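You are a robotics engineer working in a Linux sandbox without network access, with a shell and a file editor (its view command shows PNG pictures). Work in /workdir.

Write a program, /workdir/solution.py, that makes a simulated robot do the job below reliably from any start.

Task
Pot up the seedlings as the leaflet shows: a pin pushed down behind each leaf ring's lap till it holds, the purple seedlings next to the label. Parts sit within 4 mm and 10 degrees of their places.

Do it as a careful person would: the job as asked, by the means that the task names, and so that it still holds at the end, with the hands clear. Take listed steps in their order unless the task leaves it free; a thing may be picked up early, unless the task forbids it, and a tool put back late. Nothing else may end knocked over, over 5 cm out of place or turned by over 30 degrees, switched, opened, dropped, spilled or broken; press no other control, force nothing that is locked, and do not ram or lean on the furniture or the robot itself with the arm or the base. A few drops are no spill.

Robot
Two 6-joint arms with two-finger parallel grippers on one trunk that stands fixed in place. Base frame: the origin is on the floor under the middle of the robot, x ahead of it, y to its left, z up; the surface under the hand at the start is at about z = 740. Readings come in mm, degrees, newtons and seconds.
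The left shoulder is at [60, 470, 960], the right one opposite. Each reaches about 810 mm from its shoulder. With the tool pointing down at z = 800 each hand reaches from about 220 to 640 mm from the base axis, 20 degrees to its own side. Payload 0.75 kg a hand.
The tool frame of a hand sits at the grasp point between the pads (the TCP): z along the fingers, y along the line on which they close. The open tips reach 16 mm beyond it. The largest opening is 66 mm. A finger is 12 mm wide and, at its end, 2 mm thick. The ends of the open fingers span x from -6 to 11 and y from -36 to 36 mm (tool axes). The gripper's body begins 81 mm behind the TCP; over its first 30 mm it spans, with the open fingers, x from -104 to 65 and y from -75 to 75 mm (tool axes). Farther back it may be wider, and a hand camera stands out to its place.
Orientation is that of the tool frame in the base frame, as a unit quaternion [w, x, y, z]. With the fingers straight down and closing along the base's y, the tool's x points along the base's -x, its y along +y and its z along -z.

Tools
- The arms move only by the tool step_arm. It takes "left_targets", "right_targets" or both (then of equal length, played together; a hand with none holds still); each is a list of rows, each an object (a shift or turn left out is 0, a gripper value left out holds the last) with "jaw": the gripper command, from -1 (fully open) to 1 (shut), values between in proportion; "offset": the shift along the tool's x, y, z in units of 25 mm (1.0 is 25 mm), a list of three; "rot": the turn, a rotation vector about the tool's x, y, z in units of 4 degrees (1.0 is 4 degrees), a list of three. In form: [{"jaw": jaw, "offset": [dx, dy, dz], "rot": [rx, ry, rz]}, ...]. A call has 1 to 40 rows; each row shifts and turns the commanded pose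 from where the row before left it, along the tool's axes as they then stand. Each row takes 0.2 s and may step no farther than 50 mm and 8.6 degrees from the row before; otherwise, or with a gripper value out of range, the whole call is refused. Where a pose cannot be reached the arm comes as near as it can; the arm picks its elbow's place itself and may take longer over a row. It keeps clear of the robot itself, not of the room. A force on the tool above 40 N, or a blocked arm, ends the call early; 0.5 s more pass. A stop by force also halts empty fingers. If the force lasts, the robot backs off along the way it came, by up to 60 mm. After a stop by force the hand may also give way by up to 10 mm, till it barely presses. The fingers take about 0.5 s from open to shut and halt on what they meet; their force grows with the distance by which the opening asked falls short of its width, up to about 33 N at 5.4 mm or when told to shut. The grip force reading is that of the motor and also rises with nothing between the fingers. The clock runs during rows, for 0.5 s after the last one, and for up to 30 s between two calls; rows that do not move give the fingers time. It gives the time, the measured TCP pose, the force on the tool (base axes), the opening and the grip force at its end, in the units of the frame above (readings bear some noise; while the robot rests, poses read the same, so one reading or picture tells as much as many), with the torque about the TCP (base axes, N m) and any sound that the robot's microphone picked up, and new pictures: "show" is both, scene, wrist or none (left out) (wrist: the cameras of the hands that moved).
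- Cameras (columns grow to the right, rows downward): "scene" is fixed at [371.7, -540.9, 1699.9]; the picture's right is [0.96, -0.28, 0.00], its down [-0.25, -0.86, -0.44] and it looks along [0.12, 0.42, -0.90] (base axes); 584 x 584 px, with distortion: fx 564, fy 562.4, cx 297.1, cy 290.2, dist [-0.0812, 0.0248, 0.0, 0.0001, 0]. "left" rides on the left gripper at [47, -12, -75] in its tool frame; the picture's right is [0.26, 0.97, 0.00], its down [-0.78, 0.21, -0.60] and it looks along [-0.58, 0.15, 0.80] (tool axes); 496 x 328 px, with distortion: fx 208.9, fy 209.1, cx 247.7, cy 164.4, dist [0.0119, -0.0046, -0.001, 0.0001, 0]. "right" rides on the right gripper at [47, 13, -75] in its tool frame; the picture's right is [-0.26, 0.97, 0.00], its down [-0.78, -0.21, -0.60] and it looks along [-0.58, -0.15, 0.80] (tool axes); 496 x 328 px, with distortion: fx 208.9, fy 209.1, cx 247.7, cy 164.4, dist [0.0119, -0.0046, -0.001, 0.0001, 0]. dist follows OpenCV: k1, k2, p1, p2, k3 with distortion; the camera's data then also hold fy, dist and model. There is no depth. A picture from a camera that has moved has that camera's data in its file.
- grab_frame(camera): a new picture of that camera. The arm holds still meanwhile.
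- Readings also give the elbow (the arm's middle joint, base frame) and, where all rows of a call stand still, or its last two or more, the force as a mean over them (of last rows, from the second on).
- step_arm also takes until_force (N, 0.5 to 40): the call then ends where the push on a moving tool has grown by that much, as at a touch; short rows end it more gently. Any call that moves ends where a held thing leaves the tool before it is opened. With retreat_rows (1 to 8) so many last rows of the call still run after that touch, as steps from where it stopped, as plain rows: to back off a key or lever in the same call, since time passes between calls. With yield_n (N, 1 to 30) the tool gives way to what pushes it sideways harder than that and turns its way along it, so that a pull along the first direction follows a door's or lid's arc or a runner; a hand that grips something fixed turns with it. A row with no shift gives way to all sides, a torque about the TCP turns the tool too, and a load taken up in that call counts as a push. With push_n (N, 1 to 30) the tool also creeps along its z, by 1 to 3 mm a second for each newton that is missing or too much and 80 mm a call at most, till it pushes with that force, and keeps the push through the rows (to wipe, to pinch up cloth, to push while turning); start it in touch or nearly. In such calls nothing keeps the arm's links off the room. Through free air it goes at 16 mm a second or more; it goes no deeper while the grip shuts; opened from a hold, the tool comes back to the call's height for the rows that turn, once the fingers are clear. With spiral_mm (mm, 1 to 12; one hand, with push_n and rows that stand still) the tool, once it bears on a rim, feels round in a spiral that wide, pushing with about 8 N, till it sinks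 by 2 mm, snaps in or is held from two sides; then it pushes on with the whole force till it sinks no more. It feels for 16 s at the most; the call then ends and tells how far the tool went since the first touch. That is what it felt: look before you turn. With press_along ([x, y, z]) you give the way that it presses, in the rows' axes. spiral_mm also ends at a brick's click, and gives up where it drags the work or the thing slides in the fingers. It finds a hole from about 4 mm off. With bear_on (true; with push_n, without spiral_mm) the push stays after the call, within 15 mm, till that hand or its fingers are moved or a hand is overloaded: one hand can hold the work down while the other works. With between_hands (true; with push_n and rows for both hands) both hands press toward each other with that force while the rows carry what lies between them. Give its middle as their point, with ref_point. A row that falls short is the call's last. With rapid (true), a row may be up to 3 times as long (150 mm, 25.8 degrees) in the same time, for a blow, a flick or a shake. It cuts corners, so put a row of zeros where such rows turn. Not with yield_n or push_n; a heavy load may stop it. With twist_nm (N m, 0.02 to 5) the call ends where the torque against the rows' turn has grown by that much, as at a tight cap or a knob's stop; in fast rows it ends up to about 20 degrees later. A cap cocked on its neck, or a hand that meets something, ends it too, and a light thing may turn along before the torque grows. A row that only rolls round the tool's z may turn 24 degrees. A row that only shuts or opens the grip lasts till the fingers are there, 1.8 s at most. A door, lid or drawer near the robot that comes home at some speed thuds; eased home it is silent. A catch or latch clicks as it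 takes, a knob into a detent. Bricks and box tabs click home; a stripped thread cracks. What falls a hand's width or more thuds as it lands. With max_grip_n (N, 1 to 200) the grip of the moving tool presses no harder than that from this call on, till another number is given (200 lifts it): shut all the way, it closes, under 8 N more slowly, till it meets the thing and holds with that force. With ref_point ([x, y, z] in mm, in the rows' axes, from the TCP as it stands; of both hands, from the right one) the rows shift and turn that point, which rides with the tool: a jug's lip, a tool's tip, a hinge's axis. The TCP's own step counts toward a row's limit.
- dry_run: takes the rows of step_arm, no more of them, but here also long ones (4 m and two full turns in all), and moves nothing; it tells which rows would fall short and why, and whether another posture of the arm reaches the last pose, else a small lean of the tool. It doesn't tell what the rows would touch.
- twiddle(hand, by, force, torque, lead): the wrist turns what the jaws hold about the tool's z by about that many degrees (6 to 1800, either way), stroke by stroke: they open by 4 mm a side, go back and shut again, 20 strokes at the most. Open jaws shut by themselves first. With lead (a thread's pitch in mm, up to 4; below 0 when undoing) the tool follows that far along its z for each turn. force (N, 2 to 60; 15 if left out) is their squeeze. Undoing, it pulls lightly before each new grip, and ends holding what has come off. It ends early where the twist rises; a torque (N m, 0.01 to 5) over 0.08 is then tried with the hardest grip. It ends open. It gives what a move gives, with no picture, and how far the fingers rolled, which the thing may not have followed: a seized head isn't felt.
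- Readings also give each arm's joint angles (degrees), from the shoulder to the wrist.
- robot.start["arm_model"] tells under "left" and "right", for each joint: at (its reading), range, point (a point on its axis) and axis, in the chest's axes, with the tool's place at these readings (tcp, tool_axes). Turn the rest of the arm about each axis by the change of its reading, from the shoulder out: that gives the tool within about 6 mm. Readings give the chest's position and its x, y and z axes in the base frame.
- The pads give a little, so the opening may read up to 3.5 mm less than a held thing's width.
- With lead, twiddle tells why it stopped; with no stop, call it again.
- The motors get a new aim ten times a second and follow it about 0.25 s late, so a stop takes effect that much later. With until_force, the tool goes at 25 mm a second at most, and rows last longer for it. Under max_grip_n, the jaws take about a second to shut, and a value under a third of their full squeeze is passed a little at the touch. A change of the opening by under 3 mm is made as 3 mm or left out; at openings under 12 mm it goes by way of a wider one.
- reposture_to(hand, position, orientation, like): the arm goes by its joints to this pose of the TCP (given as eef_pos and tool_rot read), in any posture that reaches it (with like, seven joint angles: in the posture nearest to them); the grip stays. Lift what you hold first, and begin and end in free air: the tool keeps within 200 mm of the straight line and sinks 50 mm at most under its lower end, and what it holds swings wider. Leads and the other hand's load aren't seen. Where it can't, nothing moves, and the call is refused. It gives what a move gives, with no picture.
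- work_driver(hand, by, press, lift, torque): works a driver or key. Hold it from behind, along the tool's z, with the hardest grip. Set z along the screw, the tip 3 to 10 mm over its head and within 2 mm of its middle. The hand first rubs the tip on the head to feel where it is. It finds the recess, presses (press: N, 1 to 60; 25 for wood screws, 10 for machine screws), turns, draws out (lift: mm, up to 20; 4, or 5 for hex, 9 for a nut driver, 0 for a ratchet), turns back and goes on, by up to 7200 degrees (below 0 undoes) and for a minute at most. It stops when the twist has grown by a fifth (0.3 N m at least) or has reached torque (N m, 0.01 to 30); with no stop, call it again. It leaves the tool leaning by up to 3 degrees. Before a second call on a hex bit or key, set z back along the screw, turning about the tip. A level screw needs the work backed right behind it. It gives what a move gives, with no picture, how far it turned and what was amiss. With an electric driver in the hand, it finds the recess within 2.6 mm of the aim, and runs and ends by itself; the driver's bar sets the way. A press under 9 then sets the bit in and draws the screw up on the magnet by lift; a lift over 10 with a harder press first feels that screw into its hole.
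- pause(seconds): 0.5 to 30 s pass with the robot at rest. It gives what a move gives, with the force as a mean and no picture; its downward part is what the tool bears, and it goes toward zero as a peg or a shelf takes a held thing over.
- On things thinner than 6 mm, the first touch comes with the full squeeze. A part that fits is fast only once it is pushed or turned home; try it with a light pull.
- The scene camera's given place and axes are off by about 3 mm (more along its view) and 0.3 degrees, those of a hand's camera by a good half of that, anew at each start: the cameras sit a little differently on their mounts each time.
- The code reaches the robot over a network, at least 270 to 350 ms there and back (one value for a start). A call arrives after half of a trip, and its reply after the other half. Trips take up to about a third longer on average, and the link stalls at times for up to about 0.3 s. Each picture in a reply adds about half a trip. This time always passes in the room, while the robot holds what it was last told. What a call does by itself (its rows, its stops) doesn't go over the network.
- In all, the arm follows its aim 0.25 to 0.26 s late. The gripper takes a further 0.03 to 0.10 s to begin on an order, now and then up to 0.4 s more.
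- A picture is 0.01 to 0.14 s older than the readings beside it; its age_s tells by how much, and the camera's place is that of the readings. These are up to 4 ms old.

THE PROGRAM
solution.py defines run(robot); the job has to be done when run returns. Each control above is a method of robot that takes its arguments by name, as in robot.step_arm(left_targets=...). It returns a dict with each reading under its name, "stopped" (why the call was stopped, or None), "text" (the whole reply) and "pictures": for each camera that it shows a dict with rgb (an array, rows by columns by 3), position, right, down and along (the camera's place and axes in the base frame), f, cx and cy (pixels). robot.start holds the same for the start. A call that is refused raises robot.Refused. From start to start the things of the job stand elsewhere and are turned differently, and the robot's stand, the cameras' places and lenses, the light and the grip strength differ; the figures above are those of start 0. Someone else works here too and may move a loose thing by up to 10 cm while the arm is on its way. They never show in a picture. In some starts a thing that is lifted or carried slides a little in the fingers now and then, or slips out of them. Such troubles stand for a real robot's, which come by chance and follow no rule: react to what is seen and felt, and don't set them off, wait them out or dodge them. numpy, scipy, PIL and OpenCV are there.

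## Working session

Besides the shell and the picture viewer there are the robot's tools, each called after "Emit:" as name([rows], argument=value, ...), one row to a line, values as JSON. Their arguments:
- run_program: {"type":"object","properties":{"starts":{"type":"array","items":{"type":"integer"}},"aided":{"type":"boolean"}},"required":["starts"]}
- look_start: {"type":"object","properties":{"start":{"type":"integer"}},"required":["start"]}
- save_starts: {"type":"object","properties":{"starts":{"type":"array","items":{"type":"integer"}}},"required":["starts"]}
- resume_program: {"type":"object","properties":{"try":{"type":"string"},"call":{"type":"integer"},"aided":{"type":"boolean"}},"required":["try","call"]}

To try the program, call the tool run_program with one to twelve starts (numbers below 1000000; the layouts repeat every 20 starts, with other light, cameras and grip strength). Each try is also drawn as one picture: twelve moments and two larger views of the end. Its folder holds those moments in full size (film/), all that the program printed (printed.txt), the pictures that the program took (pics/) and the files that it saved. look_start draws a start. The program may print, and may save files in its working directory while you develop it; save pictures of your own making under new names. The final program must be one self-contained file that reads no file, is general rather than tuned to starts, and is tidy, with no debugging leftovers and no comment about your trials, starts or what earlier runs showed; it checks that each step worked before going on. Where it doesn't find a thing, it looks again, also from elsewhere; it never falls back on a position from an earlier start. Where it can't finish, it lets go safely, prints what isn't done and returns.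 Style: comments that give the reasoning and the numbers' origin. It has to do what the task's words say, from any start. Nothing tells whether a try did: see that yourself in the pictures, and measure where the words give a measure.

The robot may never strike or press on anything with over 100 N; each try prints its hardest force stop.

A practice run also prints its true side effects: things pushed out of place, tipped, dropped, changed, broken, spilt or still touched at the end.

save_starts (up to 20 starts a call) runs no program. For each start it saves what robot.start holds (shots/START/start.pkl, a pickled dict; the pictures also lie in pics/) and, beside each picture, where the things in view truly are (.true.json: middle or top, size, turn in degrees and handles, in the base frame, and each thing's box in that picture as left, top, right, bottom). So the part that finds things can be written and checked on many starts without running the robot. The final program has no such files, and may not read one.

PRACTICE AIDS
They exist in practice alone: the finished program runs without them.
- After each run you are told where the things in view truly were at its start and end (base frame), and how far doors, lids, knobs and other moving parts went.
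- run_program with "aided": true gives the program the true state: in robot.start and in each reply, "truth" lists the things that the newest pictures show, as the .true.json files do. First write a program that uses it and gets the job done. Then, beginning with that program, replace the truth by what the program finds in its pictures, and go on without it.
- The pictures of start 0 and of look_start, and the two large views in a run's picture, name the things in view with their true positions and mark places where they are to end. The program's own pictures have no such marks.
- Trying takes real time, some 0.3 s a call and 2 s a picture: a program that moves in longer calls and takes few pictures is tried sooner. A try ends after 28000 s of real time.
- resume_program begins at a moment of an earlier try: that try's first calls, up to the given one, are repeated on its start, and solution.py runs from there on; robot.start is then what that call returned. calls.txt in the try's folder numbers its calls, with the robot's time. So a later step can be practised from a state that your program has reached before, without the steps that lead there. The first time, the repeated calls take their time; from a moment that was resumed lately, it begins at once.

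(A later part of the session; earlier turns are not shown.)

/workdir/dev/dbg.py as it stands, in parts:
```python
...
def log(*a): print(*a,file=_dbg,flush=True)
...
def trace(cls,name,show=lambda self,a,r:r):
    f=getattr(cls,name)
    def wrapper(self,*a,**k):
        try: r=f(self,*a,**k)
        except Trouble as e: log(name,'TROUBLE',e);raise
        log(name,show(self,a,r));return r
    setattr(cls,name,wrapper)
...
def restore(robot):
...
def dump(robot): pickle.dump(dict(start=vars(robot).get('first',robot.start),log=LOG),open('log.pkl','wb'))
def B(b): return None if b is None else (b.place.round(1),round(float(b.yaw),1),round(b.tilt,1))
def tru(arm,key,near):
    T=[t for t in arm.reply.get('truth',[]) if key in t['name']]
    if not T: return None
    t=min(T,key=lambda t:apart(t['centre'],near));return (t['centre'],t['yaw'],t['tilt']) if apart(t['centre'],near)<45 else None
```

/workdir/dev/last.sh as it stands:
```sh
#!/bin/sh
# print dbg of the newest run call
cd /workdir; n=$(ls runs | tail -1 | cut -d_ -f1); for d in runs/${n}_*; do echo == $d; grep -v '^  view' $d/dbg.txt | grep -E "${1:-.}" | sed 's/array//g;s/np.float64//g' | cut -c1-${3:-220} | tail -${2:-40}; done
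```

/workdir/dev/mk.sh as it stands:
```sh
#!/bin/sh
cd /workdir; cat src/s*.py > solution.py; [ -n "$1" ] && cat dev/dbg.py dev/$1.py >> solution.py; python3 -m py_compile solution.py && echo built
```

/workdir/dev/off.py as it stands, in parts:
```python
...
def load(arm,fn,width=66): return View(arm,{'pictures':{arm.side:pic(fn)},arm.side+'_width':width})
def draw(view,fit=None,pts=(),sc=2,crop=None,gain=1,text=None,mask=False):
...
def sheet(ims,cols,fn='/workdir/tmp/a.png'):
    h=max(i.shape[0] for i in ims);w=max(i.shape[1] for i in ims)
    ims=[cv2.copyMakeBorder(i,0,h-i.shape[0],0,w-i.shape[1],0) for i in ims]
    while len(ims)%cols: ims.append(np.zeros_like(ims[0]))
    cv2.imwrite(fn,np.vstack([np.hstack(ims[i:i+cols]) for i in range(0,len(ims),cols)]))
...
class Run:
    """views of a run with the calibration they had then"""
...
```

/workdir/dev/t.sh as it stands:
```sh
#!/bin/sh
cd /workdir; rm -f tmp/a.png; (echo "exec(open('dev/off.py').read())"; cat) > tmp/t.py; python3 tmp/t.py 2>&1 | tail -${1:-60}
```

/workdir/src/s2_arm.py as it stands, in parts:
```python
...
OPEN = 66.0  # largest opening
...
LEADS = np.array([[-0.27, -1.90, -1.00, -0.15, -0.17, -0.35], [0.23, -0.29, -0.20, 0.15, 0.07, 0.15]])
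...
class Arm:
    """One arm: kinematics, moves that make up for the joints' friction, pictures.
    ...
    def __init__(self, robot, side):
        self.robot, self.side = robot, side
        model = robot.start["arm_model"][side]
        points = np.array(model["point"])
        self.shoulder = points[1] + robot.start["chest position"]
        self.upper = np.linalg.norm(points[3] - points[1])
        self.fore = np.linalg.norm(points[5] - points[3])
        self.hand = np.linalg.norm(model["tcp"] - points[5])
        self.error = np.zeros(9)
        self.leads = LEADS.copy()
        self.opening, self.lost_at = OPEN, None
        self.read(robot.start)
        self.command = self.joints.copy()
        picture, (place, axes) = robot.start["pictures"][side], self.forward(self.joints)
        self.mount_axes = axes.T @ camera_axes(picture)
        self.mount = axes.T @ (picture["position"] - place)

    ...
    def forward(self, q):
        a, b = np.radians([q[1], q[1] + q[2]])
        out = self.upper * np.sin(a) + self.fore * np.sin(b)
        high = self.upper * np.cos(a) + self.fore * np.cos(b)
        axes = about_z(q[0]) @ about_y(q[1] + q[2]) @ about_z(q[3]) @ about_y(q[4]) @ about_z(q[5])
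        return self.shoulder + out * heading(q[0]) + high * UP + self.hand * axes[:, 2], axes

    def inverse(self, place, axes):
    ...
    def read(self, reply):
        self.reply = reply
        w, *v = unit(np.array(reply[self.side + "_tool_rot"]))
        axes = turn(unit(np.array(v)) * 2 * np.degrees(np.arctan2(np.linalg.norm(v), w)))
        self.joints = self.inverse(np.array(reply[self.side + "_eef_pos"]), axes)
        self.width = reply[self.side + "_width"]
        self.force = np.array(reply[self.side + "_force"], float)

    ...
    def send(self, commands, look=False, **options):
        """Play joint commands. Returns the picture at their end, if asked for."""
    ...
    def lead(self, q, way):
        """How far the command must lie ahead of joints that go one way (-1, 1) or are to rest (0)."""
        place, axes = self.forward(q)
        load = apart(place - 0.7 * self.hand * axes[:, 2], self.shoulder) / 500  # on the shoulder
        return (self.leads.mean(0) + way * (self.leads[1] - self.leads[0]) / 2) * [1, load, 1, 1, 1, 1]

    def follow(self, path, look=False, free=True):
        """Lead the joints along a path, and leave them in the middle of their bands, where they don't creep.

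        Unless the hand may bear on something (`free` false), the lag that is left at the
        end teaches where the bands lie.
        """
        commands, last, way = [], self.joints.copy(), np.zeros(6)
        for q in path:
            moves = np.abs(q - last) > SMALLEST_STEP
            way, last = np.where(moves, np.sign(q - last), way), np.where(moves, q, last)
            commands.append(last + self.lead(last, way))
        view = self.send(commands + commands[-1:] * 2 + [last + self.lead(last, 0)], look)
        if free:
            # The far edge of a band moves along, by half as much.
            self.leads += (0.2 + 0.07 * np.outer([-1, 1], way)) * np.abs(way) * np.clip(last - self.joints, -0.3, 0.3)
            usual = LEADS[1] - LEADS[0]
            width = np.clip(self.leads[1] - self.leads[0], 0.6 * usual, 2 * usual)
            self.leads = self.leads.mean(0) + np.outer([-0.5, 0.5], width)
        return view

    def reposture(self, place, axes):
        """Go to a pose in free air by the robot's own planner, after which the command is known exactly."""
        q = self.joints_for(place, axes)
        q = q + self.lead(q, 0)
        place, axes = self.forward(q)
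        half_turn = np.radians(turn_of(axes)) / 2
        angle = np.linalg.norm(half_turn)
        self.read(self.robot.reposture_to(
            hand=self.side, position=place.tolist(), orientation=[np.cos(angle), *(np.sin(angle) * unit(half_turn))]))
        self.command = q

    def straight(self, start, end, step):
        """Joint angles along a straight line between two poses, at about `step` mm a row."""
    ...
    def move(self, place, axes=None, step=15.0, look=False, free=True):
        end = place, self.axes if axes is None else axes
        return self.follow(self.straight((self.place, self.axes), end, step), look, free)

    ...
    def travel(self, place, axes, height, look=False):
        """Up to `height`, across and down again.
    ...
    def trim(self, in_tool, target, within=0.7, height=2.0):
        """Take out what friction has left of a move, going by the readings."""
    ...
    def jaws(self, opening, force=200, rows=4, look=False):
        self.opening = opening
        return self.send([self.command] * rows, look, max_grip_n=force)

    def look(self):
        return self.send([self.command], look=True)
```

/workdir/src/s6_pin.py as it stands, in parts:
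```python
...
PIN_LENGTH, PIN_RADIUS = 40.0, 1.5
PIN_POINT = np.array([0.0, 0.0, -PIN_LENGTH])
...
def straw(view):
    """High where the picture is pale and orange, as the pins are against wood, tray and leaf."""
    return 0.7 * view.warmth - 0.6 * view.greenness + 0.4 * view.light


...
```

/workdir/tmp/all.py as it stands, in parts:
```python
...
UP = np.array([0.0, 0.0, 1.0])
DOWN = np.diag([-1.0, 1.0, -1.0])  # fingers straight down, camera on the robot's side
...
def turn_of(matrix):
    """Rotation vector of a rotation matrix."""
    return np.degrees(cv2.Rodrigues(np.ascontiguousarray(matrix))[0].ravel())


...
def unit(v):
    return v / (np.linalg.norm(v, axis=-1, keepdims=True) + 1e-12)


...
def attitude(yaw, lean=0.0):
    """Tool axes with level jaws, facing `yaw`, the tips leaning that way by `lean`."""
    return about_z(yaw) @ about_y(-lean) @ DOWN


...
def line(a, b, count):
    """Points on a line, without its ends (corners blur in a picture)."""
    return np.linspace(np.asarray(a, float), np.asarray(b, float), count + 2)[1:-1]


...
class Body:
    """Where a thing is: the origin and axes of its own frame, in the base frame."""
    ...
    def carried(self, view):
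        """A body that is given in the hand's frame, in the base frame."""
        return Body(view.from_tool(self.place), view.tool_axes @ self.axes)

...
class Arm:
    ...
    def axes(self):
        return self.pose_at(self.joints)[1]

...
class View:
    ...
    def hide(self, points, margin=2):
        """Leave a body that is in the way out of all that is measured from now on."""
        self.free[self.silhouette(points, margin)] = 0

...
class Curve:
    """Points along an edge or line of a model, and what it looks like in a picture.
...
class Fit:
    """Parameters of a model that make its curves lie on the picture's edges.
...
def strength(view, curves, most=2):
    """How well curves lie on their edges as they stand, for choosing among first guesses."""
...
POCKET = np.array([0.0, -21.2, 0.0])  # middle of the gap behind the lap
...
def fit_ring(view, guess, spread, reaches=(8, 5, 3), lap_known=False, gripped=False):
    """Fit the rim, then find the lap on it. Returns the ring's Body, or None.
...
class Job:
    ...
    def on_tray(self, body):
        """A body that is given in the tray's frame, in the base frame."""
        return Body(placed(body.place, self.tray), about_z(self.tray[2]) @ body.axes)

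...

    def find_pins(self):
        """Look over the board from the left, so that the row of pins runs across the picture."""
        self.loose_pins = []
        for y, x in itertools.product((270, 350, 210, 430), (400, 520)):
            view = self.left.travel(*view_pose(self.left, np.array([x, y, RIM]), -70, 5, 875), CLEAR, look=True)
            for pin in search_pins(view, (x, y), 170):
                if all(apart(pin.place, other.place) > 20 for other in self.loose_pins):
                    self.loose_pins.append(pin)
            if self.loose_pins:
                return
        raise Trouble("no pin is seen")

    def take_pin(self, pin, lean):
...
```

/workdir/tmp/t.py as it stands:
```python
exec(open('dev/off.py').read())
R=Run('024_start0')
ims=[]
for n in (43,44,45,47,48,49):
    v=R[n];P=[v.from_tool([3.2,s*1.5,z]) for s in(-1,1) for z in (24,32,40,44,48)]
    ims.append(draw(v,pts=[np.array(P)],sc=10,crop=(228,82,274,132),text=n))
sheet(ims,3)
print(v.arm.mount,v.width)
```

View /workdir/tmp/a.png

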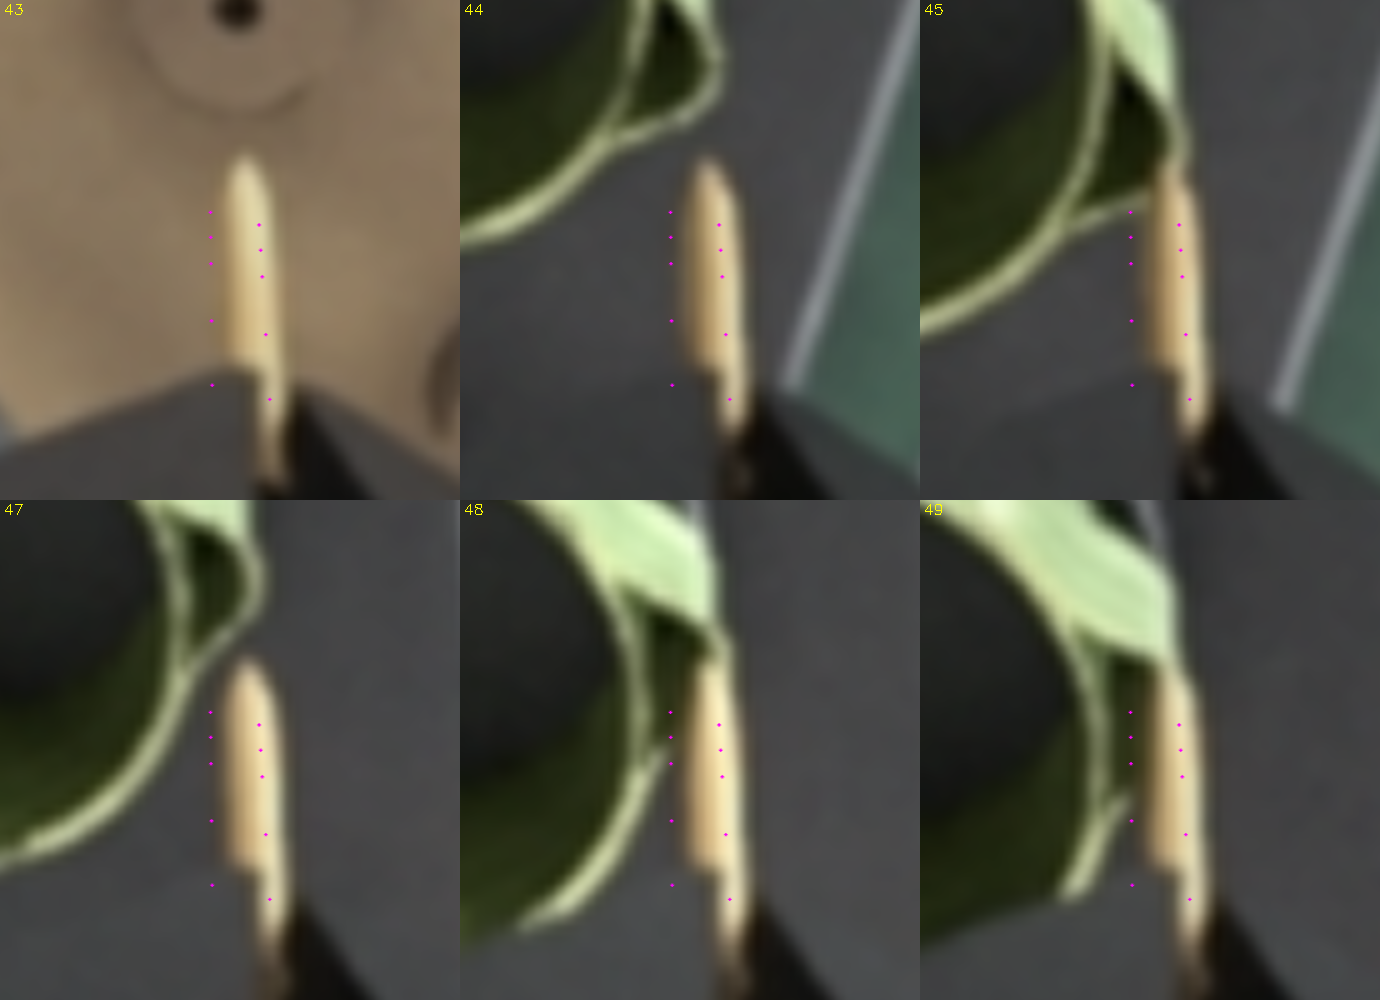

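```bash
cd /workdir && cat >> src/s6_pin.py <<'E'
def fit_held_pin(view, held):
    """A pin in the hand, in the hand's frame, from the outline of its pointed end. None if it is gone.

    One picture can't tell how far it sticks out, so that is taken from `held`.
    """
    image = straw(view)

    def body(values):
        top = held.place + [0, values[2], 0]
        up = unit(top - [*values[:2], held.point(PIN_POINT)[2]])
        across = unit(np.cross(up, [1.0, 0, 0]))
        return Body(top, np.c_[np.cross(across, up), across, up])

    def outline(values):
        pin, curves = body(values).carried(view), []
        side = unit(np.cross(pin.axes[:, 2], pin.place - view.eye))
        for sign, kind in (1, "rise"), (-1, "fall"):
            shaft, neck, point = (pin.point(PIN_POINT + up * UP) + sign * radius * side
                                  for up, radius in ((20, PIN_RADIUS), (7, PIN_RADIUS), (0, 0.2)))
            curves += [Curve(line(a, b, 8), image, kind, 8, masked=False) for a, b in ((shaft, neck), (neck, point))]
        return curves

    guesses = [np.array([x, y, y]) for x in np.arange(-12, 19, 1.0) for y in np.arange(-3, 3.1, 0.5)]
    guess = max(guesses, key=lambda values: strength(view, outline(values), 6))
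    fit = Fit(view, outline, guess, [3, 2, 1], (2, 1.5, 1.5))
    if fit.share < 0.7:
        return None
    pin = body(fit.values)
    pin.fit = fit
    return pin


E
dev/t.sh <<'E'
R=Run('024_start0')
ims=[]
for n in (43,44,45,47,48,49):
    v=R[n];held=Body([3.2,0.3,8],np.diag([1.,-1,-1]))
    import time;t=time.time();p=fit_held_pin(v,held);print(n,p and (p.point(PIN_POINT),p.place,p.fit.share),time.time()-t)
    ims.append(draw(v,p and p.fit,sc=8,crop=(228,82,274,132),text=n))
sheet(ims,6)
E
```

```text
43 None 0.19990921020507812
44 None 0.19385886192321777
45 (array([12.26, -3.89, 46.92]), array([ 3.2 , -2.22,  8.  ]), np.float64(0.78125)) 0.1948251724243164
47 None 0.19307994842529297
48 None 0.18377208709716797
49 None 0.20300889015197754
```

```bash
cd /workdir && sed -i 's/for sign, kind in (1, "rise"), (-1, "fall"):/for sign, kind in (-1, "rise"), (1, "fall"):/' src/s6_pin.py && dev/t.sh <<'E'
R=Run('024_start0')
ims=[]
for n in (43,44,45,47,48,49):
    v=R[n];held=Body([3.2,0.3,8],np.diag([1.,-1,-1]))
    import time;t=time.time();p=fit_held_pin(v,held);print(n,p and (p.point(PIN_POINT),p.place,p.fit.share),time.time()-t)
    ims.append(draw(v,p and p.fit,sc=8,crop=(234,82,268,132),text=n))
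sheet(ims,6)
E
```

```text
43 (array([ 7.13, -0.45, 47.8 ]), array([3.2 , 0.06, 8.  ]), np.float64(0.8125)) 0.18871855735778809
44 (array([ 7.12, -0.16, 47.8 ]), array([3.2, 0.7, 8. ]), np.float64(0.84375)) 0.17070293426513672
45 (array([ 5.8 ,  0.73, 47.92]), array([3.2 , 0.81, 8.  ]), np.float64(0.84375)) 0.17453622817993164
47 (array([ 7.2 , -0.29, 47.79]), array([3.2 , 0.67, 8.  ]), np.float64(1.0)) 0.18934321403503418
48 (array([ 7.  , -0.03, 47.81]), array([3.2 , 0.73, 8.  ]), np.float64(0.9375)) 0.19851231575012207
49 (array([ 6.9 ,  0.04, 47.82]), array([3.2 , 0.82, 8.  ]), np.float64(0.9375)) 0.18967938423156738
```

View /workdir/tmp/a.png

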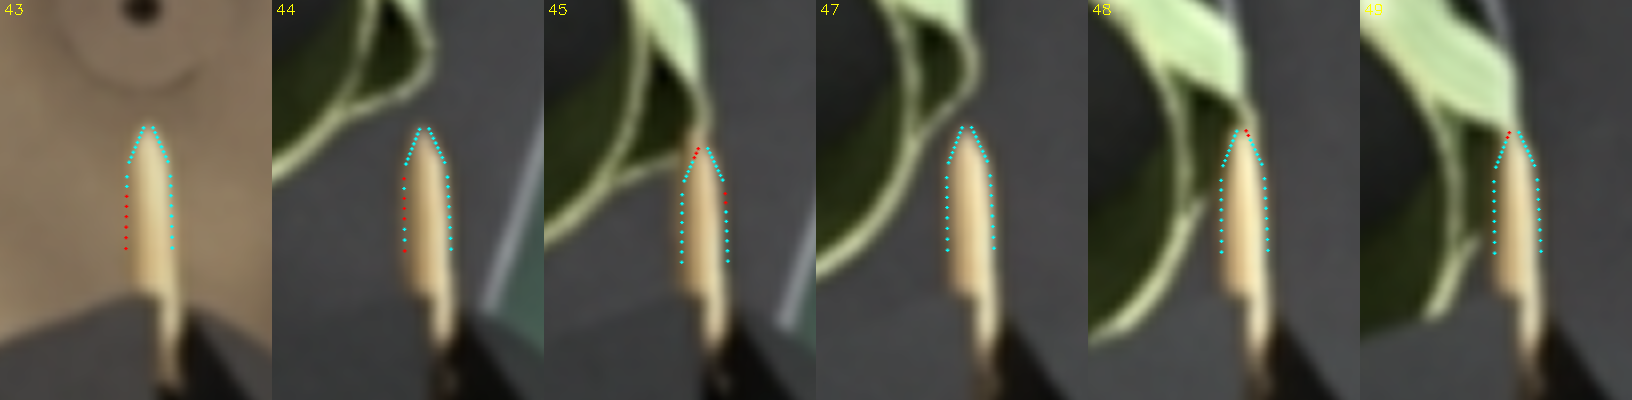

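```bash
cd /workdir && python3 - <<'E'
s=open('src/s2_arm.py').read()
old=s[s.index("        if free:\n            # The far edge"):s.index("        return view\n\n    def reposture")]
new='''        if free:
            # A Kalman filter on each band's place; a single move ends about 0.15 degrees off by chance.
            self.doubt += 0.001 + 0.0002 * np.abs(last - start).max()
            gain, short = self.doubt / (self.doubt + 0.15 ** 2) * np.abs(way), np.clip(last - self.joints, -1, 1)
            self.doubt *= 1 - gain
            usual = LEADS[1] - LEADS[0]
            width = np.clip(self.leads[1] - self.leads[0] + 0.1 * way * np.clip(short, -0.2, 0.2), 0.6 * usual, 2 * usual)
            self.leads = self.leads.mean(0) + gain * short + np.outer([-0.5, 0.5], width)
'''
s=s.replace(old,new)
s=s.replace("commands, last, way = [], self.joints.copy(), np.zeros(6)","commands, start, last, way = [], self.joints, self.joints, np.zeros(6)")
s=s.replace("        self.leads = LEADS.copy()\n","        self.leads, self.doubt = LEADS.copy(), np.full(6, 0.1)\n")
s=s.replace("""                self.command = self.joints.copy()
                if "left""","""                self.command = self.joints + np.minimum(self.lead(self.joints, 1), 0)  # it has sagged since
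                self.doubt += 0.1
                if "left""")
s=s.replace("""        self.command = q

""","""        self.command, self.leads = q, self.leads - self.leads.mean(0) + LEADS.mean(0)
        self.doubt += 0.02

""")
open('src/s2_arm.py','w').write(s)
E
cat >> dev/dbg.py <<'E'
_fo=Arm.follow
_mv=open('moves.txt','w')
def _follow(self,path,*a,**k):
    q0=self.joints.copy();r=_fo(self,path,*a,**k)
    print('t=%.0f'%self.reply['time'],self.side[0],'want',path[-1]-q0,'short',path[-1]-self.joints,'mid',self.leads.mean(0),file=_mv,flush=True);return r
Arm.follow=_follow
def logtrims():
    _tr=Arm.trim
    def _trim(self,in_tool,target,*a,**k):
        m0=target-self.point(in_tool);t0=self.reply['time'];_tr(self,in_tool,target,*a,**k);log(' trim',m0,'->',target-self.point(in_tool),'%.1fs'%(self.reply['time']-t0))
    Arm.trim=_trim
E
cat > dev/e12.py <<'E'
trace(Job,'find_pins',lambda s,a,r:[(x.place,x.score) for x in s.loose_pins])
logtrims()
def run(robot):
    j=restore(robot);a=j.left
    try:
        a.reposture(a.place,a.axes)
        for k,mode in ((3,'rows'),(4,'push')):
            if not j.loose_pins: j.find_pins()
            held=j.take_pin(j.loose_pins.pop(0),0)
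            ring=j.on_tray(j.rings[k]);axes=attitude(j.tray[2]+180-15,0);tip=held.point(PIN_POINT)
            for h in (26,7):
                v=a.travel(ring.point(POCKET)+h*UP-axes@tip,axes,850*(h>20),look=True)
                if h>20: held=fit_held_pin(v,held);tip=held.point(PIN_POINT)
                v.hide(held.carried(v).point([[0,0,0],PIN_POINT]),5)
                ring=fit_ring(v,ring,[3,3,2,1,1],lap_known=True);log(v.n,h,tip,B(ring),ring.lap,ring.fit.share,tru(a,'ring',ring.place))
            goal=ring.point(POCKET)
            def st(tag): log(tag,'tip-goal',a.point(tip)-goal,'F',a.force,'w',a.width,tru(a,'pin',a.place),tru(a,'ring',ring.place))
            a.trim(tip,goal+4*UP,0.6);a.look();st('above')
            a.move(a.place+(goal-6*UP-a.point(tip))*UP,step=3.,look=True,free=False);st('in')
            if mode=='rows':
                p,A=a.forward(a.command)
                for d in (10,20,30,40,55,70):
                    a.send([a.inverse(p-(d-5)*UP,A),a.inverse(p-d*UP,A)]+[a.inverse(p-d*UP,A)]*3,look=True);st(d)
                a.send([a.joints+a.lead(a.joints,0)]*3,look=True);st('relaxed')
            else:
                for f in (3,8,15,25):
                    a.send([a.command]*8,look=True,push_n=f);st(f);log(a.reply['text'][:150].replace('\n',' '))
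            a.jaws(20,look=True);st('open')
            a.move(a.place+40*UP,look=True,free=False);st('up')
            a.reposture(a.place+30*UP,a.axes)
            a.opening=OPEN
    except Trouble as e: log('TROUBLE',e)
    finally: dump(robot)
E
dev/mk.sh e12; grep -n '38[5-9]\.' runs/024_start0/calls.txt
```

```text
built
139:139 387.4 s step_arm
```

Emit:
resume_program(try="024_start0", call=139, aided=true)

```text
start 0: the program crashed; ended at 388 s after 0 calls; force stops 0; side effects: none; picture: runs/025_start0/film.png
truly, at the start (base frame, mm): black potting tray middle [503.0, -23.0, 757.0], turned -97.0 degrees; rolled leaf ring middle [373.0, 390.0, 765.0], turned -78.0 degrees; green plug seedling middle [385.0, -238.0, 789.0], turned -86.0 degrees; rolled leaf ring middle [369.0, 315.0, 765.0], turned -133.0 degrees; green plug seedling middle [505.0, -309.0, 789.0], turned -86.0 degrees; rolled leaf ring middle [457.0, 384.0, 765.0], turned -33.0 degrees; green plug seedling middle [397.0, -397.0, 789.0], turned -86.0 degrees; rolled leaf ring middle [452.0, 308.0, 765.0], turned -88.0 degrees; purple plug seedling middle [499.0, -229.0, 789.0], turned -86.0 degrees; rolled leaf ring middle [539.0, 382.0, 765.0], turned -113.0 degrees; purple plug seedling middle [391.0, -317.0, 789.0], turned -86.0 degrees; rolled leaf ring middle [535.0, 302.0, 765.0], turned -58.0 degrees; purple plug seedling middle [516.0, -404.0, 789.0], turned 121.0 degrees; yellow row label middle [594.0, -282.0, 789.0], turned -86.0 degrees; parts board middle [475.0, -311.0, 754.0], turned -86.0 degrees; seed cloth middle [677.0, -500.0, 764.0], its own corners [[578.0, -481.0, 754.0], [652.0, -509.0, 741.0], [769.0, -518.0, 741.0], [669.0, -460.0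, 778.0]], 14% lying open
truly, at the end (base frame, mm): black potting tray middle [430.0, 78.0, 757.0], turned -179.0 degrees; rolled leaf ring middle [429.0, 125.0, 771.0], turned 177.0 degrees; green plug seedling middle [385.0, -238.0, 789.0], turned -86.0 degrees; rolled leaf ring middle [499.0, 128.0, 775.0], turned -179.0 degrees; green plug seedling middle [505.0, -309.0, 789.0], turned -86.0 degrees; rolled leaf ring middle [501.0, 56.0, 771.0], turned -174.0 degrees; green plug seedling middle [397.0, -397.0, 789.0], turned -86.0 degrees; rolled leaf ring middle [361.0, 53.0, 771.0], turned 177.0 degrees; purple plug seedling middle [499.0, -229.0, 789.0], turned -86.0 degrees; rolled leaf ring middle [430.0, 54.0, 771.0], turned -178.0 degrees; purple plug seedling middle [391.0, -317.0, 789.0], turned -86.0 degrees; rolled leaf ring middle [359.0, 125.0, 771.0], turned -179.0 degrees; purple plug seedling middle [516.0, -404.0, 789.0], turned 121.0 degrees; yellow row label middle [594.0, -282.0, 789.0], turned -86.0 degrees; palm rib pin middle [455.0, 230.0, 768.0], turned 177.0 degrees; palm rib pin middle [499.0, 228.0, 768.0], turned 177.0 degrees
Traceback (most recent call last):
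  File "solution.py", line 1283, in run
    j=restore(robot);a=j.left
  File "solution.py", line 1253, in restore
    s=pickle.load(open(f,'rb'))
EOFError: Ran out of input
```

```bash
cd /workdir && dev/last.sh . 60 260
```

```text
== runs/025_start0
```

```bash
cd /workdir && find runs -name '*.state' -size 0 -delete; ls -la runs/*/*.state
```

```text
-rw-r--r-- 1 agent agent 1369842 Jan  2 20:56 runs/019_start0/rings.state
-rw-r--r-- 1 agent agent 3377544 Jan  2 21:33 runs/024_start0/rings.state
```

Emit:
resume_program(try="024_start0", call=139, aided=true)

```text
start 0: the program crashed; ended at 388 s after 0 calls; force stops 0; side effects: none; picture: runs/026_start0/film.png
truly, at the start (base frame, mm): black potting tray middle [503.0, -23.0, 757.0], turned -97.0 degrees; rolled leaf ring middle [373.0, 390.0, 765.0], turned -78.0 degrees; green plug seedling middle [385.0, -238.0, 789.0], turned -86.0 degrees; rolled leaf ring middle [369.0, 315.0, 765.0], turned -133.0 degrees; green plug seedling middle [505.0, -309.0, 789.0], turned -86.0 degrees; rolled leaf ring middle [457.0, 384.0, 765.0], turned -33.0 degrees; green plug seedling middle [397.0, -397.0, 789.0], turned -86.0 degrees; rolled leaf ring middle [452.0, 308.0, 765.0], turned -88.0 degrees; purple plug seedling middle [499.0, -229.0, 789.0], turned -86.0 degrees; rolled leaf ring middle [539.0, 382.0, 765.0], turned -113.0 degrees; purple plug seedling middle [391.0, -317.0, 789.0], turned -86.0 degrees; rolled leaf ring middle [535.0, 302.0, 765.0], turned -58.0 degrees; purple plug seedling middle [516.0, -404.0, 789.0], turned 121.0 degrees; yellow row label middle [594.0, -282.0, 789.0], turned -86.0 degrees; parts board middle [475.0, -311.0, 754.0], turned -86.0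 degrees; seed cloth middle [677.0, -500.0, 764.0], its own corners [[578.0, -481.0, 754.0], [652.0, -509.0, 741.0], [769.0, -518.0, 741.0], [669.0, -460.0, 778.0]], 14% lying open
truly, at the end (base frame, mm): black potting tray middle [430.0, 78.0, 757.0], turned -179.0 degrees; rolled leaf ring middle [429.0, 125.0, 771.0], turned 177.0 degrees; green plug seedling middle [385.0, -238.0, 789.0], turned -86.0 degrees; rolled leaf ring middle [499.0, 128.0, 775.0], turned -179.0 degrees; green plug seedling middle [505.0, -309.0, 789.0], turned -86.0 degrees; rolled leaf ring middle [501.0, 56.0, 771.0], turned -174.0 degrees; green plug seedling middle [397.0, -397.0, 789.0], turned -86.0 degrees; rolled leaf ring middle [361.0, 53.0, 771.0], turned 177.0 degrees; purple plug seedling middle [499.0, -229.0, 789.0], turned -86.0 degrees; rolled leaf ring middle [430.0, 54.0, 771.0], turned -178.0 degrees; purple plug seedling middle [391.0, -317.0, 789.0], turned -86.0 degrees; rolled leaf ring middle [359.0, 125.0, 771.0], turned -179.0 degrees; purple plug seedling middle [516.0, -404.0, 789.0], turned 121.0 degrees; yellow row label middle [594.0, -282.0, 789.0], turned -86.0 degrees; palm rib pin middle [455.0, 230.0, 768.0], turned 177.0 degrees; palm rib pin middle [499.0, 228.0, 768.0], turned 177.0 degrees
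Traceback (most recent call last):
  File "solution.py", line 1283, in run
    j=restore(robot);a=j.left
  File "solution.py", line 1253, in restore
    s=pickle.load(open(f,'rb'))
EOFError: Ran out of input
```

```bash
cd /workdir && dev/last.sh . 60 260
```

```text
== runs/026_start0
```

```bash
cd /workdir && rm runs/019_start0/rings.state && mkdir -p tmp/w && cd tmp/w && python3 - <<'E'
import pickle
exec(open('/workdir/solution.py').read())
d=pickle.load(open('/workdir/runs/024_start0/log.pkl','rb'))
l=[l for l in d['log'] if abs(l['reply']['time']-387.4)<0.2][0]
class R: start=l['reply']
j=restore(R());print(j.tray,j.left.doubt,j.rings.keys())
E
```

```text
[ 427.23   75.35 -179.43] [0.1 0.1 0.1 0.1 0.1 0.1] dict_keys([0, 1, 2, 3, 4, 5])
```

Emit:
resume_program(try="024_start0", call=139, aided=true)

```text
start 0: the program ran to its end; ended at 487 s after 45 calls; force stops 0; side effects: pot ring broken; picture: runs/027_start0/film.png
truly, at the start (base frame, mm): black potting tray middle [503.0, -23.0, 757.0], turned -97.0 degrees; rolled leaf ring middle [373.0, 390.0, 765.0], turned -78.0 degrees; green plug seedling middle [385.0, -238.0, 789.0], turned -86.0 degrees; rolled leaf ring middle [369.0, 315.0, 765.0], turned -133.0 degrees; green plug seedling middle [505.0, -309.0, 789.0], turned -86.0 degrees; rolled leaf ring middle [457.0, 384.0, 765.0], turned -33.0 degrees; green plug seedling middle [397.0, -397.0, 789.0], turned -86.0 degrees; rolled leaf ring middle [452.0, 308.0, 765.0], turned -88.0 degrees; purple plug seedling middle [499.0, -229.0, 789.0], turned -86.0 degrees; rolled leaf ring middle [539.0, 382.0, 765.0], turned -113.0 degrees; purple plug seedling middle [391.0, -317.0, 789.0], turned -86.0 degrees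; rolled leaf ring middle [535.0, 302.0, 765.0], turned -58.0 degrees; purple plug seedling middle [516.0, -404.0, 789.0], turned 121.0 degrees; yellow row label middle [594.0, -282.0, 789.0], turned -86.0 degrees; parts board middle [475.0, -311.0, 754.0], turned -86.0 degrees; seed cloth middle [677.0, -500.0, 764.0], its own corners [[578.0, -481.0, 754.0], [652.0, -509.0, 741.0], [769.0, -518.0, 741.0], [669.0, -460.0, 778.0]], 14% lying open
truly, at the end (base frame, mm): black potting tray middle [428.0, 75.0, 757.0], turned -178.0 degrees; rolled leaf ring middle [438.0, 125.0, 778.0], turned 123.0 degrees; green plug seedling middle [385.0, -238.0, 789.0], turned -86.0 degrees; rolled leaf ring middle [496.0, 126.0, 771.0], turned -179.0 degrees; green plug seedling middle [505.0, -309.0, 789.0], turned -86.0 degrees; rolled leaf ring middle [500.0, 55.0, 771.0], turned -173.0 degrees; green plug seedling middle [397.0, -397.0, 789.0], turned -86.0 degrees; rolled leaf ring middle [360.0, 50.0, 771.0], turned 178.0 degrees; purple plug seedling middle [499.0, -229.0, 789.0], turned -86.0 degrees; rolled leaf ring middle [429.0, 52.0, 771.0], turned -177.0 degrees; purple plug seedling middle [391.0, -317.0, 789.0], turned -86.0 degrees; rolled leaf ring middle [356.0, 120.0, 770.0], turned -177.0 degrees; purple plug seedling middle [516.0, -404.0, 789.0], turned 121.0 degrees; yellow row label middle [594.0, -282.0, 789.0], turned -86.0 degrees; palm rib pin middle [459.0, 137.0, 780.0], turned -148.0 degrees; palm rib pin middle [499.0, 228.0, 768.0], turned 177.0 degrees
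```

```bash
cd /workdir && dev/last.sh . 60 260
```

```text
== runs/027_start0
state /workdir/runs/024_start0/rings.state
find_pins [(([409., 230., 788.]), (20.12303352355957)), (([453., 228., 788.]), (17.010133743286133)), (([365., 235., 788.]), (15.274280548095703)), (([542., 220., 788.]), (15.206246376037598)), (([495., 226., 788.]), (14.239596366882324))]
 trim [-1.95  1.05  0.36] -> [-0.07 -0.19  0.48] 1.7s
2 26 [ 7.13 -0.27 47.44] (([355.7, 120.1, 789.6]), -178.8, 0.9) False 0.98 ([359.0, 125.0, 771.0], -179.0, 0)
3 7 [ 7.13 -0.27 47.44] (([355.7, 120.2, 789.4]), -178.8, 0.9) False 1.0 ([359.0, 125.0, 771.0], -179.0, 0)
 trim [ 0.17 -1.43 -2.19] -> [-0.29  0.2   0.85] 11.9s
above tip-goal [ 0.29 -0.2   3.15] F [ 1.6 -1.1 -1.7] w 1.3 ([360.0, 144.0, 812.0], -142.0, 2) ([359.0, 125.0, 771.0], -179.0, 0)
in tip-goal [ 1.58 -0.59 -4.8 ] F [ 0.9 -0.4 -0.8] w 1.3 ([361.0, 143.0, 805.0], -142.0, 2) ([359.0, 125.0, 771.0], -179.0, 0)
10 tip-goal [ 5.07 -4.31 -7.3 ] F [ 1.  -0.5  4.2] w 1.3 ([364.0, 140.0, 802.0], -141.0, 1) ([359.0, 123.0, 771.0], 167.0, 1)
20 tip-goal [  4.67  -3.67 -17.02] F [-0.1 -0.4  4.5] w 1.3 ([364.0, 141.0, 793.0], -141.0, 1) ([359.0, 123.0, 771.0], 167.0, 0)
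 SOUND  0.0, 0.0001], [0.0, 1.0, 0.0], [-0.0001, 0.0, 1.0]] heard: snap
30 tip-goal [  5.05  -4.24 -23.25] F [-0.2  0.6  8.9] w 1.3 ([364.0, 141.0, 786.0], -142.0, 1) ([359.0, 123.0, 771.0], 167.0, 0)
40 tip-goal [  9.07  -5.52 -24.57] F [-4.   5.4 19.6] w 1.3 ([365.0, 140.0, 786.0], -141.0, 8) ([360.0, 123.0, 772.0], 167.0, 2)
55 tip-goal [ 13.34  -4.72 -37.74] F [-2.1  5.5 21.7] w 1.3 ([367.0, 141.0, 786.0], -137.0, 9) ([361.0, 124.0, 772.0], 166.0, 5)
70 tip-goal [ 17.84  -7.27 -44.  ] F [-3.8  9.3 31.5] w 1.3 ([369.0, 140.0, 784.0], -139.0, 14) ([361.0, 123.0, 769.0], 165.0, 6)
 STOP left stopped in row 1 (left hand): the held thing left the tool; the commanded pose is now the  [374.95 141.14 776.42] 0.0 25.3
relaxed tip-goal [ 18.51  -7.2  -44.02] F [ 2.7 -1.7 -4.6] w 0.0 ([357.0, 141.0, 787.0], -120.0, 5) ([358.0, 123.0, 770.0], -176.0, 1)
open tip-goal [ 21.66  -7.96 -41.3 ] F [ 3.7 -2.4 -2.3] w 19.8 ([358.0, 135.0, 790.0], -123.0, 7) ([357.0, 118.0, 772.0], -179.0, 4)
up tip-goal [ 23.5  -11.62   6.11] F [-1.9  2.7 -0.3] w 20.0 ([356.0, 138.0, 787.0], -122.0, 5) ([356.0, 120.0, 770.0], -177.0, 1)
 trim [-1.45  0.2  -0.21] -> [ 0.46 -0.2  -0.19] 3.3s
16 26 [ 7.34  0.04 47.96] (([423.2, 117.5, 789.4]), 177.8, 0.8) True 1.0 ([427.0, 122.0, 771.0], 178.0, 0)
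17 7 [ 7.34  0.04 47.96] (([423.3, 117.4, 789.2]), 177.8, 0.8) False 1.0 ([427.0, 122.0, 771.0], 178.0, 0)
 trim [ 0.77  0.79 -4.52] -> [ 0.33 -0.33  1.14] 1.9s
above tip-goal [-0.72  0.54  2.88] F [-0.5  1.1 -1.5] w 1.3 ([428.0, 141.0, 812.0], -141.0, 4) ([427.0, 122.0, 771.0], 178.0, 0)
in tip-goal [-1.85  0.07 -7.08] F [-2.7  1.9 -2.2] w 1.3 ([427.0, 141.0, 802.0], -141.0, 4) ([427.0, 122.0, 771.0], 179.0, 0)
3 tip-goal [  4.02  -2.51 -13.43] F [0.9 0.3 4.3] w 1.3 ([432.0, 139.0, 796.0], -142.0, 6) ([427.0, 122.0, 771.0], 171.0, 0)
time: 472.5 left_eef_pos: [435.9, 134.8, 827.6] left_tool_rot: [0.016, 0.124, 0.992, -0.01] left_force: [0.9, 0.3, 4.3] left_mean force: [-1.15, 1.01,
8 tip-goal [  6.77  -2.74 -17.41] F [ 0.1  0.7 10.3] w 1.3 ([434.0, 139.0, 792.0], -141.0, 8) ([428.0, 122.0, 771.0], 167.0, 2)
time: 475.1 left_eef_pos: [438.4, 134.8, 823.7] left_tool_rot: [0.019, 0.123, 0.992, -0.012] left_force: [0.1, 0.7, 10.3] left_mean force: [-1.78, 2.6
15 tip-goal [ 12.32  -3.12 -18.3 ] F [-0.9  3.3 15.5] w 1.1 ([438.0, 139.0, 792.0], -142.0, 11) ([430.0, 122.0, 772.0], 162.0, 5)
time: 477.8 left_eef_pos: [443.2, 134.7, 823.0] left_tool_rot: [0.027, 0.123, 0.992, -0.014] left_force: [-0.9, 3.3, 15.5] left_mean force: [-1.75, 3.
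 SOUND  0.0, 0.0003], [0.0, 1.0, 0.0], [-0.0003, 0.0, 1.0]] heard: snap
25 tip-goal [ 16.27  -3.32 -33.7 ] F [-2.1  4.5 18.8] w 1.3 ([440.0, 139.0, 786.0], -142.0, 9) ([429.0, 123.0, 773.0], 148.0, 6)
time: 480.5 left_eef_pos: [446.8, 134.6, 807.7] left_tool_rot: [0.031, 0.122, 0.992, -0.015] left_force: [-2.1, 4.5, 18.8] left_mean force: [-2.36, 5.
open tip-goal [ 16.89  -2.52 -33.21] F [ 1.9 -0.2 -1.3] w 20.5 ([439.0, 137.0, 786.0], -144.0, 4) ([428.0, 123.0, 771.0], 146.0, 0)
up tip-goal [ 19.53  -5.31 -44.21] F [ 0.9 -1.6  0.3] w 20.5 ([457.0, 136.0, 781.0], -149.0, 44) ([437.0, 125.0, 778.0], 124.0, 41)
```

```bash
cd /workdir && cat > dev/e13.py <<'E'
def run(robot):
  for side in 'left','right':
    a=Arm(robot,side);s=np.sign(a.shoulder[1]);a.reposture(a.shoulder+[250,0,10],DOWN)
    a.travel(np.array([420,s*140,900.]),attitude(-15*s,0),930);rng=np.random.default_rng(0);X=[];T=[]
    q0=a.joints.copy()
    for k in range(14):
        c=q0+a.lead(q0,0)+rng.choice([-1,1],6)*[.5,1.1,.7,.4,.4,.5];a.send([c]*4)
        p,A=a.forward(a.joints);J=np.zeros((6,6))
        for i in range(6):
            p2,A2=a.forward(a.joints+np.eye(6)[i]*.01);J[:,i]=np.r_[(p2-p)/1000/np.radians(.01),turn_of(A2@A.T)/.01]
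        T.append(J.T@np.r_[a.reply.get(side+'_mean force',a.force),a.reply[side+'_torque']]);X.append(c-a.joints)
    X,T=np.array(X),np.array(T)
    P=[np.polyfit(X[:,i],T[:,i],1) for i in range(6)]
    log(side,'Nm/deg',np.array([p[0] for p in P]),'zero at',np.array([-p[1]/p[0] for p in P]),'res',np.array([np.std(np.polyval(P[i],X[:,i])-T[:,i]) for i in range(6)]),'spread',X.std(0))
    a.reposture(a.shoulder+[250,0,10],DOWN)
  log(a.upper,a.fore,a.hand,[k for k in a.reply if 'force' in k])
E
dev/mk.sh e13
```

```text
built
```

Emit:
run_program(starts=[0,7], aided=true)

```text
start 0: the program ran to its end; ended at 66 s after 34 calls; force stops 0; side effects: none; picture: runs/028_start0/film.png
truly, at the start (base frame, mm): black potting tray middle [503.0, -23.0, 757.0], turned -97.0 degrees; rolled leaf ring middle [373.0, 390.0, 765.0], turned -78.0 degrees; green plug seedling middle [385.0, -238.0, 789.0], turned -86.0 degrees; rolled leaf ring middle [369.0, 315.0, 765.0], turned -133.0 degrees; green plug seedling middle [505.0, -309.0, 789.0], turned -86.0 degrees; rolled leaf ring middle [457.0, 384.0, 765.0], turned -33.0 degrees; green plug seedling middle [397.0, -397.0, 789.0], turned -86.0 degrees; rolled leaf ring middle [452.0, 308.0, 765.0], turned -88.0 degrees; purple plug seedling middle [499.0, -229.0, 789.0], turned -86.0 degrees; rolled leaf ring middle [539.0, 382.0, 765.0], turned -113.0 degrees; purple plug seedling middle [391.0, -317.0, 789.0], turned -86.0 degrees; rolled leaf ring middle [535.0, 302.0, 765.0], turned -58.0 degrees; purple plug seedling middle [516.0, -404.0, 789.0], turned 121.0 degrees; yellow row label middle [594.0, -282.0, 789.0], turned -86.0 degrees; parts board middle [475.0, -311.0, 754.0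], turned -86.0 degrees; seed cloth middle [677.0, -500.0, 764.0], its own corners [[578.0, -481.0, 754.0], [652.0, -509.0, 741.0], [769.0, -518.0, 741.0], [669.0, -460.0, 778.0]], 14% lying open
truly, at the end (base frame, mm): black potting tray middle [503.0, -23.0, 757.0], turned -97.0 degrees; rolled leaf ring middle [373.0, 390.0, 765.0], turned -78.0 degrees; green plug seedling middle [385.0, -238.0, 789.0], turned -86.0 degrees; rolled leaf ring middle [369.0, 315.0, 765.0], turned -133.0 degrees; green plug seedling middle [505.0, -309.0, 789.0], turned -86.0 degrees; rolled leaf ring middle [457.0, 384.0, 765.0], turned -33.0 degrees; green plug seedling middle [397.0, -397.0, 789.0], turned -86.0 degrees; rolled leaf ring middle [452.0, 308.0, 765.0], turned -88.0 degrees; purple plug seedling middle [499.0, -229.0, 789.0], turned -86.0 degrees; rolled leaf ring middle [539.0, 382.0, 765.0], turned -113.0 degrees; purple plug seedling middle [391.0, -317.0, 789.0], turned -86.0 degrees; rolled leaf ring middle [535.0, 302.0, 765.0], turned -58.0 degrees; purple plug seedling middle [516.0, -404.0, 789.0], turned 121.0 degrees; yellow row label middle [594.0, -282.0, 789.0], turned -86.0 degrees; parts board middle [475.0, -311.0, 754.0], turned -86.0 degrees; parts board middle [489.0, 314.0, 786.0], turned -93.0 degrees

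start 7: the program ran to its end; ended at 64 s after 34 calls; force stops 0; side effects: none; picture: runs/028_start7/film.png
truly, at the start (base frame, mm): black potting tray middle [519.0, 131.0, 757.0], turned -92.0 degrees; rolled leaf ring middle [365.0, 513.0, 765.0], turned -73.0 degrees; green plug seedling middle [395.0, -65.0, 789.0], turned -90.0 degrees; rolled leaf ring middle [368.0, 438.0, 765.0], turned -128.0 degrees; green plug seedling middle [510.0, -145.0, 789.0], turned -90.0 degrees; rolled leaf ring middle [449.0, 515.0, 765.0], turned -28.0 degrees; green plug seedling middle [395.0, -225.0, 789.0], turned -90.0 degrees; rolled leaf ring middle [450.0, 439.0, 765.0], turned -83.0 degrees; purple plug seedling middle [524.0, -83.0, 789.0], turned -62.0 degrees; rolled leaf ring middle [530.0, 521.0, 765.0], turned -108.0 degrees; purple plug seedling middle [395.0, -145.0, 789.0], turned -90.0 degrees; rolled leaf ring middle [534.0, 441.0, 765.0], turned -53.0 degrees; purple plug seedling middle [510.0, -225.0, 789.0], turned -90.0 degrees; yellow row label middle [601.0, -125.0, 789.0], turned -90.0 degrees; parts board middle [480.0, -145.0, 754.0], turned -90.0 degrees; parts board middle [487.0, 448.0, 786.0], turned -88.0 degrees
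truly, at the end (base frame, mm): black potting tray middle [519.0, 131.0, 757.0], turned -92.0 degrees; rolled leaf ring middle [365.0, 513.0, 765.0], turned -73.0 degrees; green plug seedling middle [395.0, -65.0, 789.0], turned -90.0 degrees; rolled leaf ring middle [368.0, 438.0, 765.0], turned -128.0 degrees; green plug seedling middle [510.0, -145.0, 789.0], turned -90.0 degrees; rolled leaf ring middle [449.0, 515.0, 765.0], turned -28.0 degrees; green plug seedling middle [395.0, -225.0, 789.0], turned -90.0 degrees; rolled leaf ring middle [450.0, 439.0, 765.0], turned -83.0 degrees; purple plug seedling middle [524.0, -83.0, 789.0], turned -62.0 degrees; rolled leaf ring middle [530.0, 521.0, 765.0], turned -108.0 degrees; purple plug seedling middle [395.0, -145.0, 789.0], turned -90.0 degrees; rolled leaf ring middle [534.0, 441.0, 765.0], turned -53.0 degrees; purple plug seedling middle [510.0, -225.0, 789.0], turned -90.0 degrees; yellow row label middle [601.0, -125.0, 789.0], turned -90.0 degrees; parts board middle [487.0, 448.0, 786.0], turned -88.0 degrees; parts board middle [480.0, -145.0, 754.0], turned -90.0 degrees
```

```bash
cd /workdir && dev/last.sh . 60 300
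```

```text
== runs/028_start0
left Nm/deg [-0.85 -1.54 -1.7  -0.46 -0.49 -0.29] zero at [ 0.04 -0.76 -0.52 -0.12  0.13  0.09] res [0.07 0.78 1.26 0.11 1.02 0.06] spread [0.21 0.65 0.42 0.18 0.28 0.24]
right Nm/deg [-0.78 -1.97 -3.27 -0.62  0.46 -0.26] zero at [ 0.05 -0.82 -0.52 -0.06 -0.2   0.08] res [0.1  0.93 1.03 0.11 0.94 0.06] spread [0.29 0.69 0.46 0.13 0.2  0.38]
305.83853583222634 300.01441632028286 199.74771588180926 ['left_force', 'left_grip_force', 'right_force', 'right_grip_force']
== runs/028_start7
left Nm/deg [-0.62 -1.86 -2.75 -0.33 -3.55 -0.26] zero at [-0.14 -1.1  -0.38 -0.03 -0.21 -0.13] res [0.13 0.9  1.49 0.1  0.96 0.07] spread [0.22 0.64 0.38 0.14 0.17 0.33]
right Nm/deg [-0.69 -1.68 -1.93 -0.31 -0.14 -0.23] zero at [-0.05 -0.71 -0.81 -0.03  0.31 -0.13] res [0.12 0.82 1.44 0.09 0.95 0.05] spread [0.25 0.78 0.41 0.14 0.31 0.21]
305.8075375133844 300.04542989354127 199.75447429281778 ['left_force', 'left_grip_force', 'right_force', 'right_grip_force']
```

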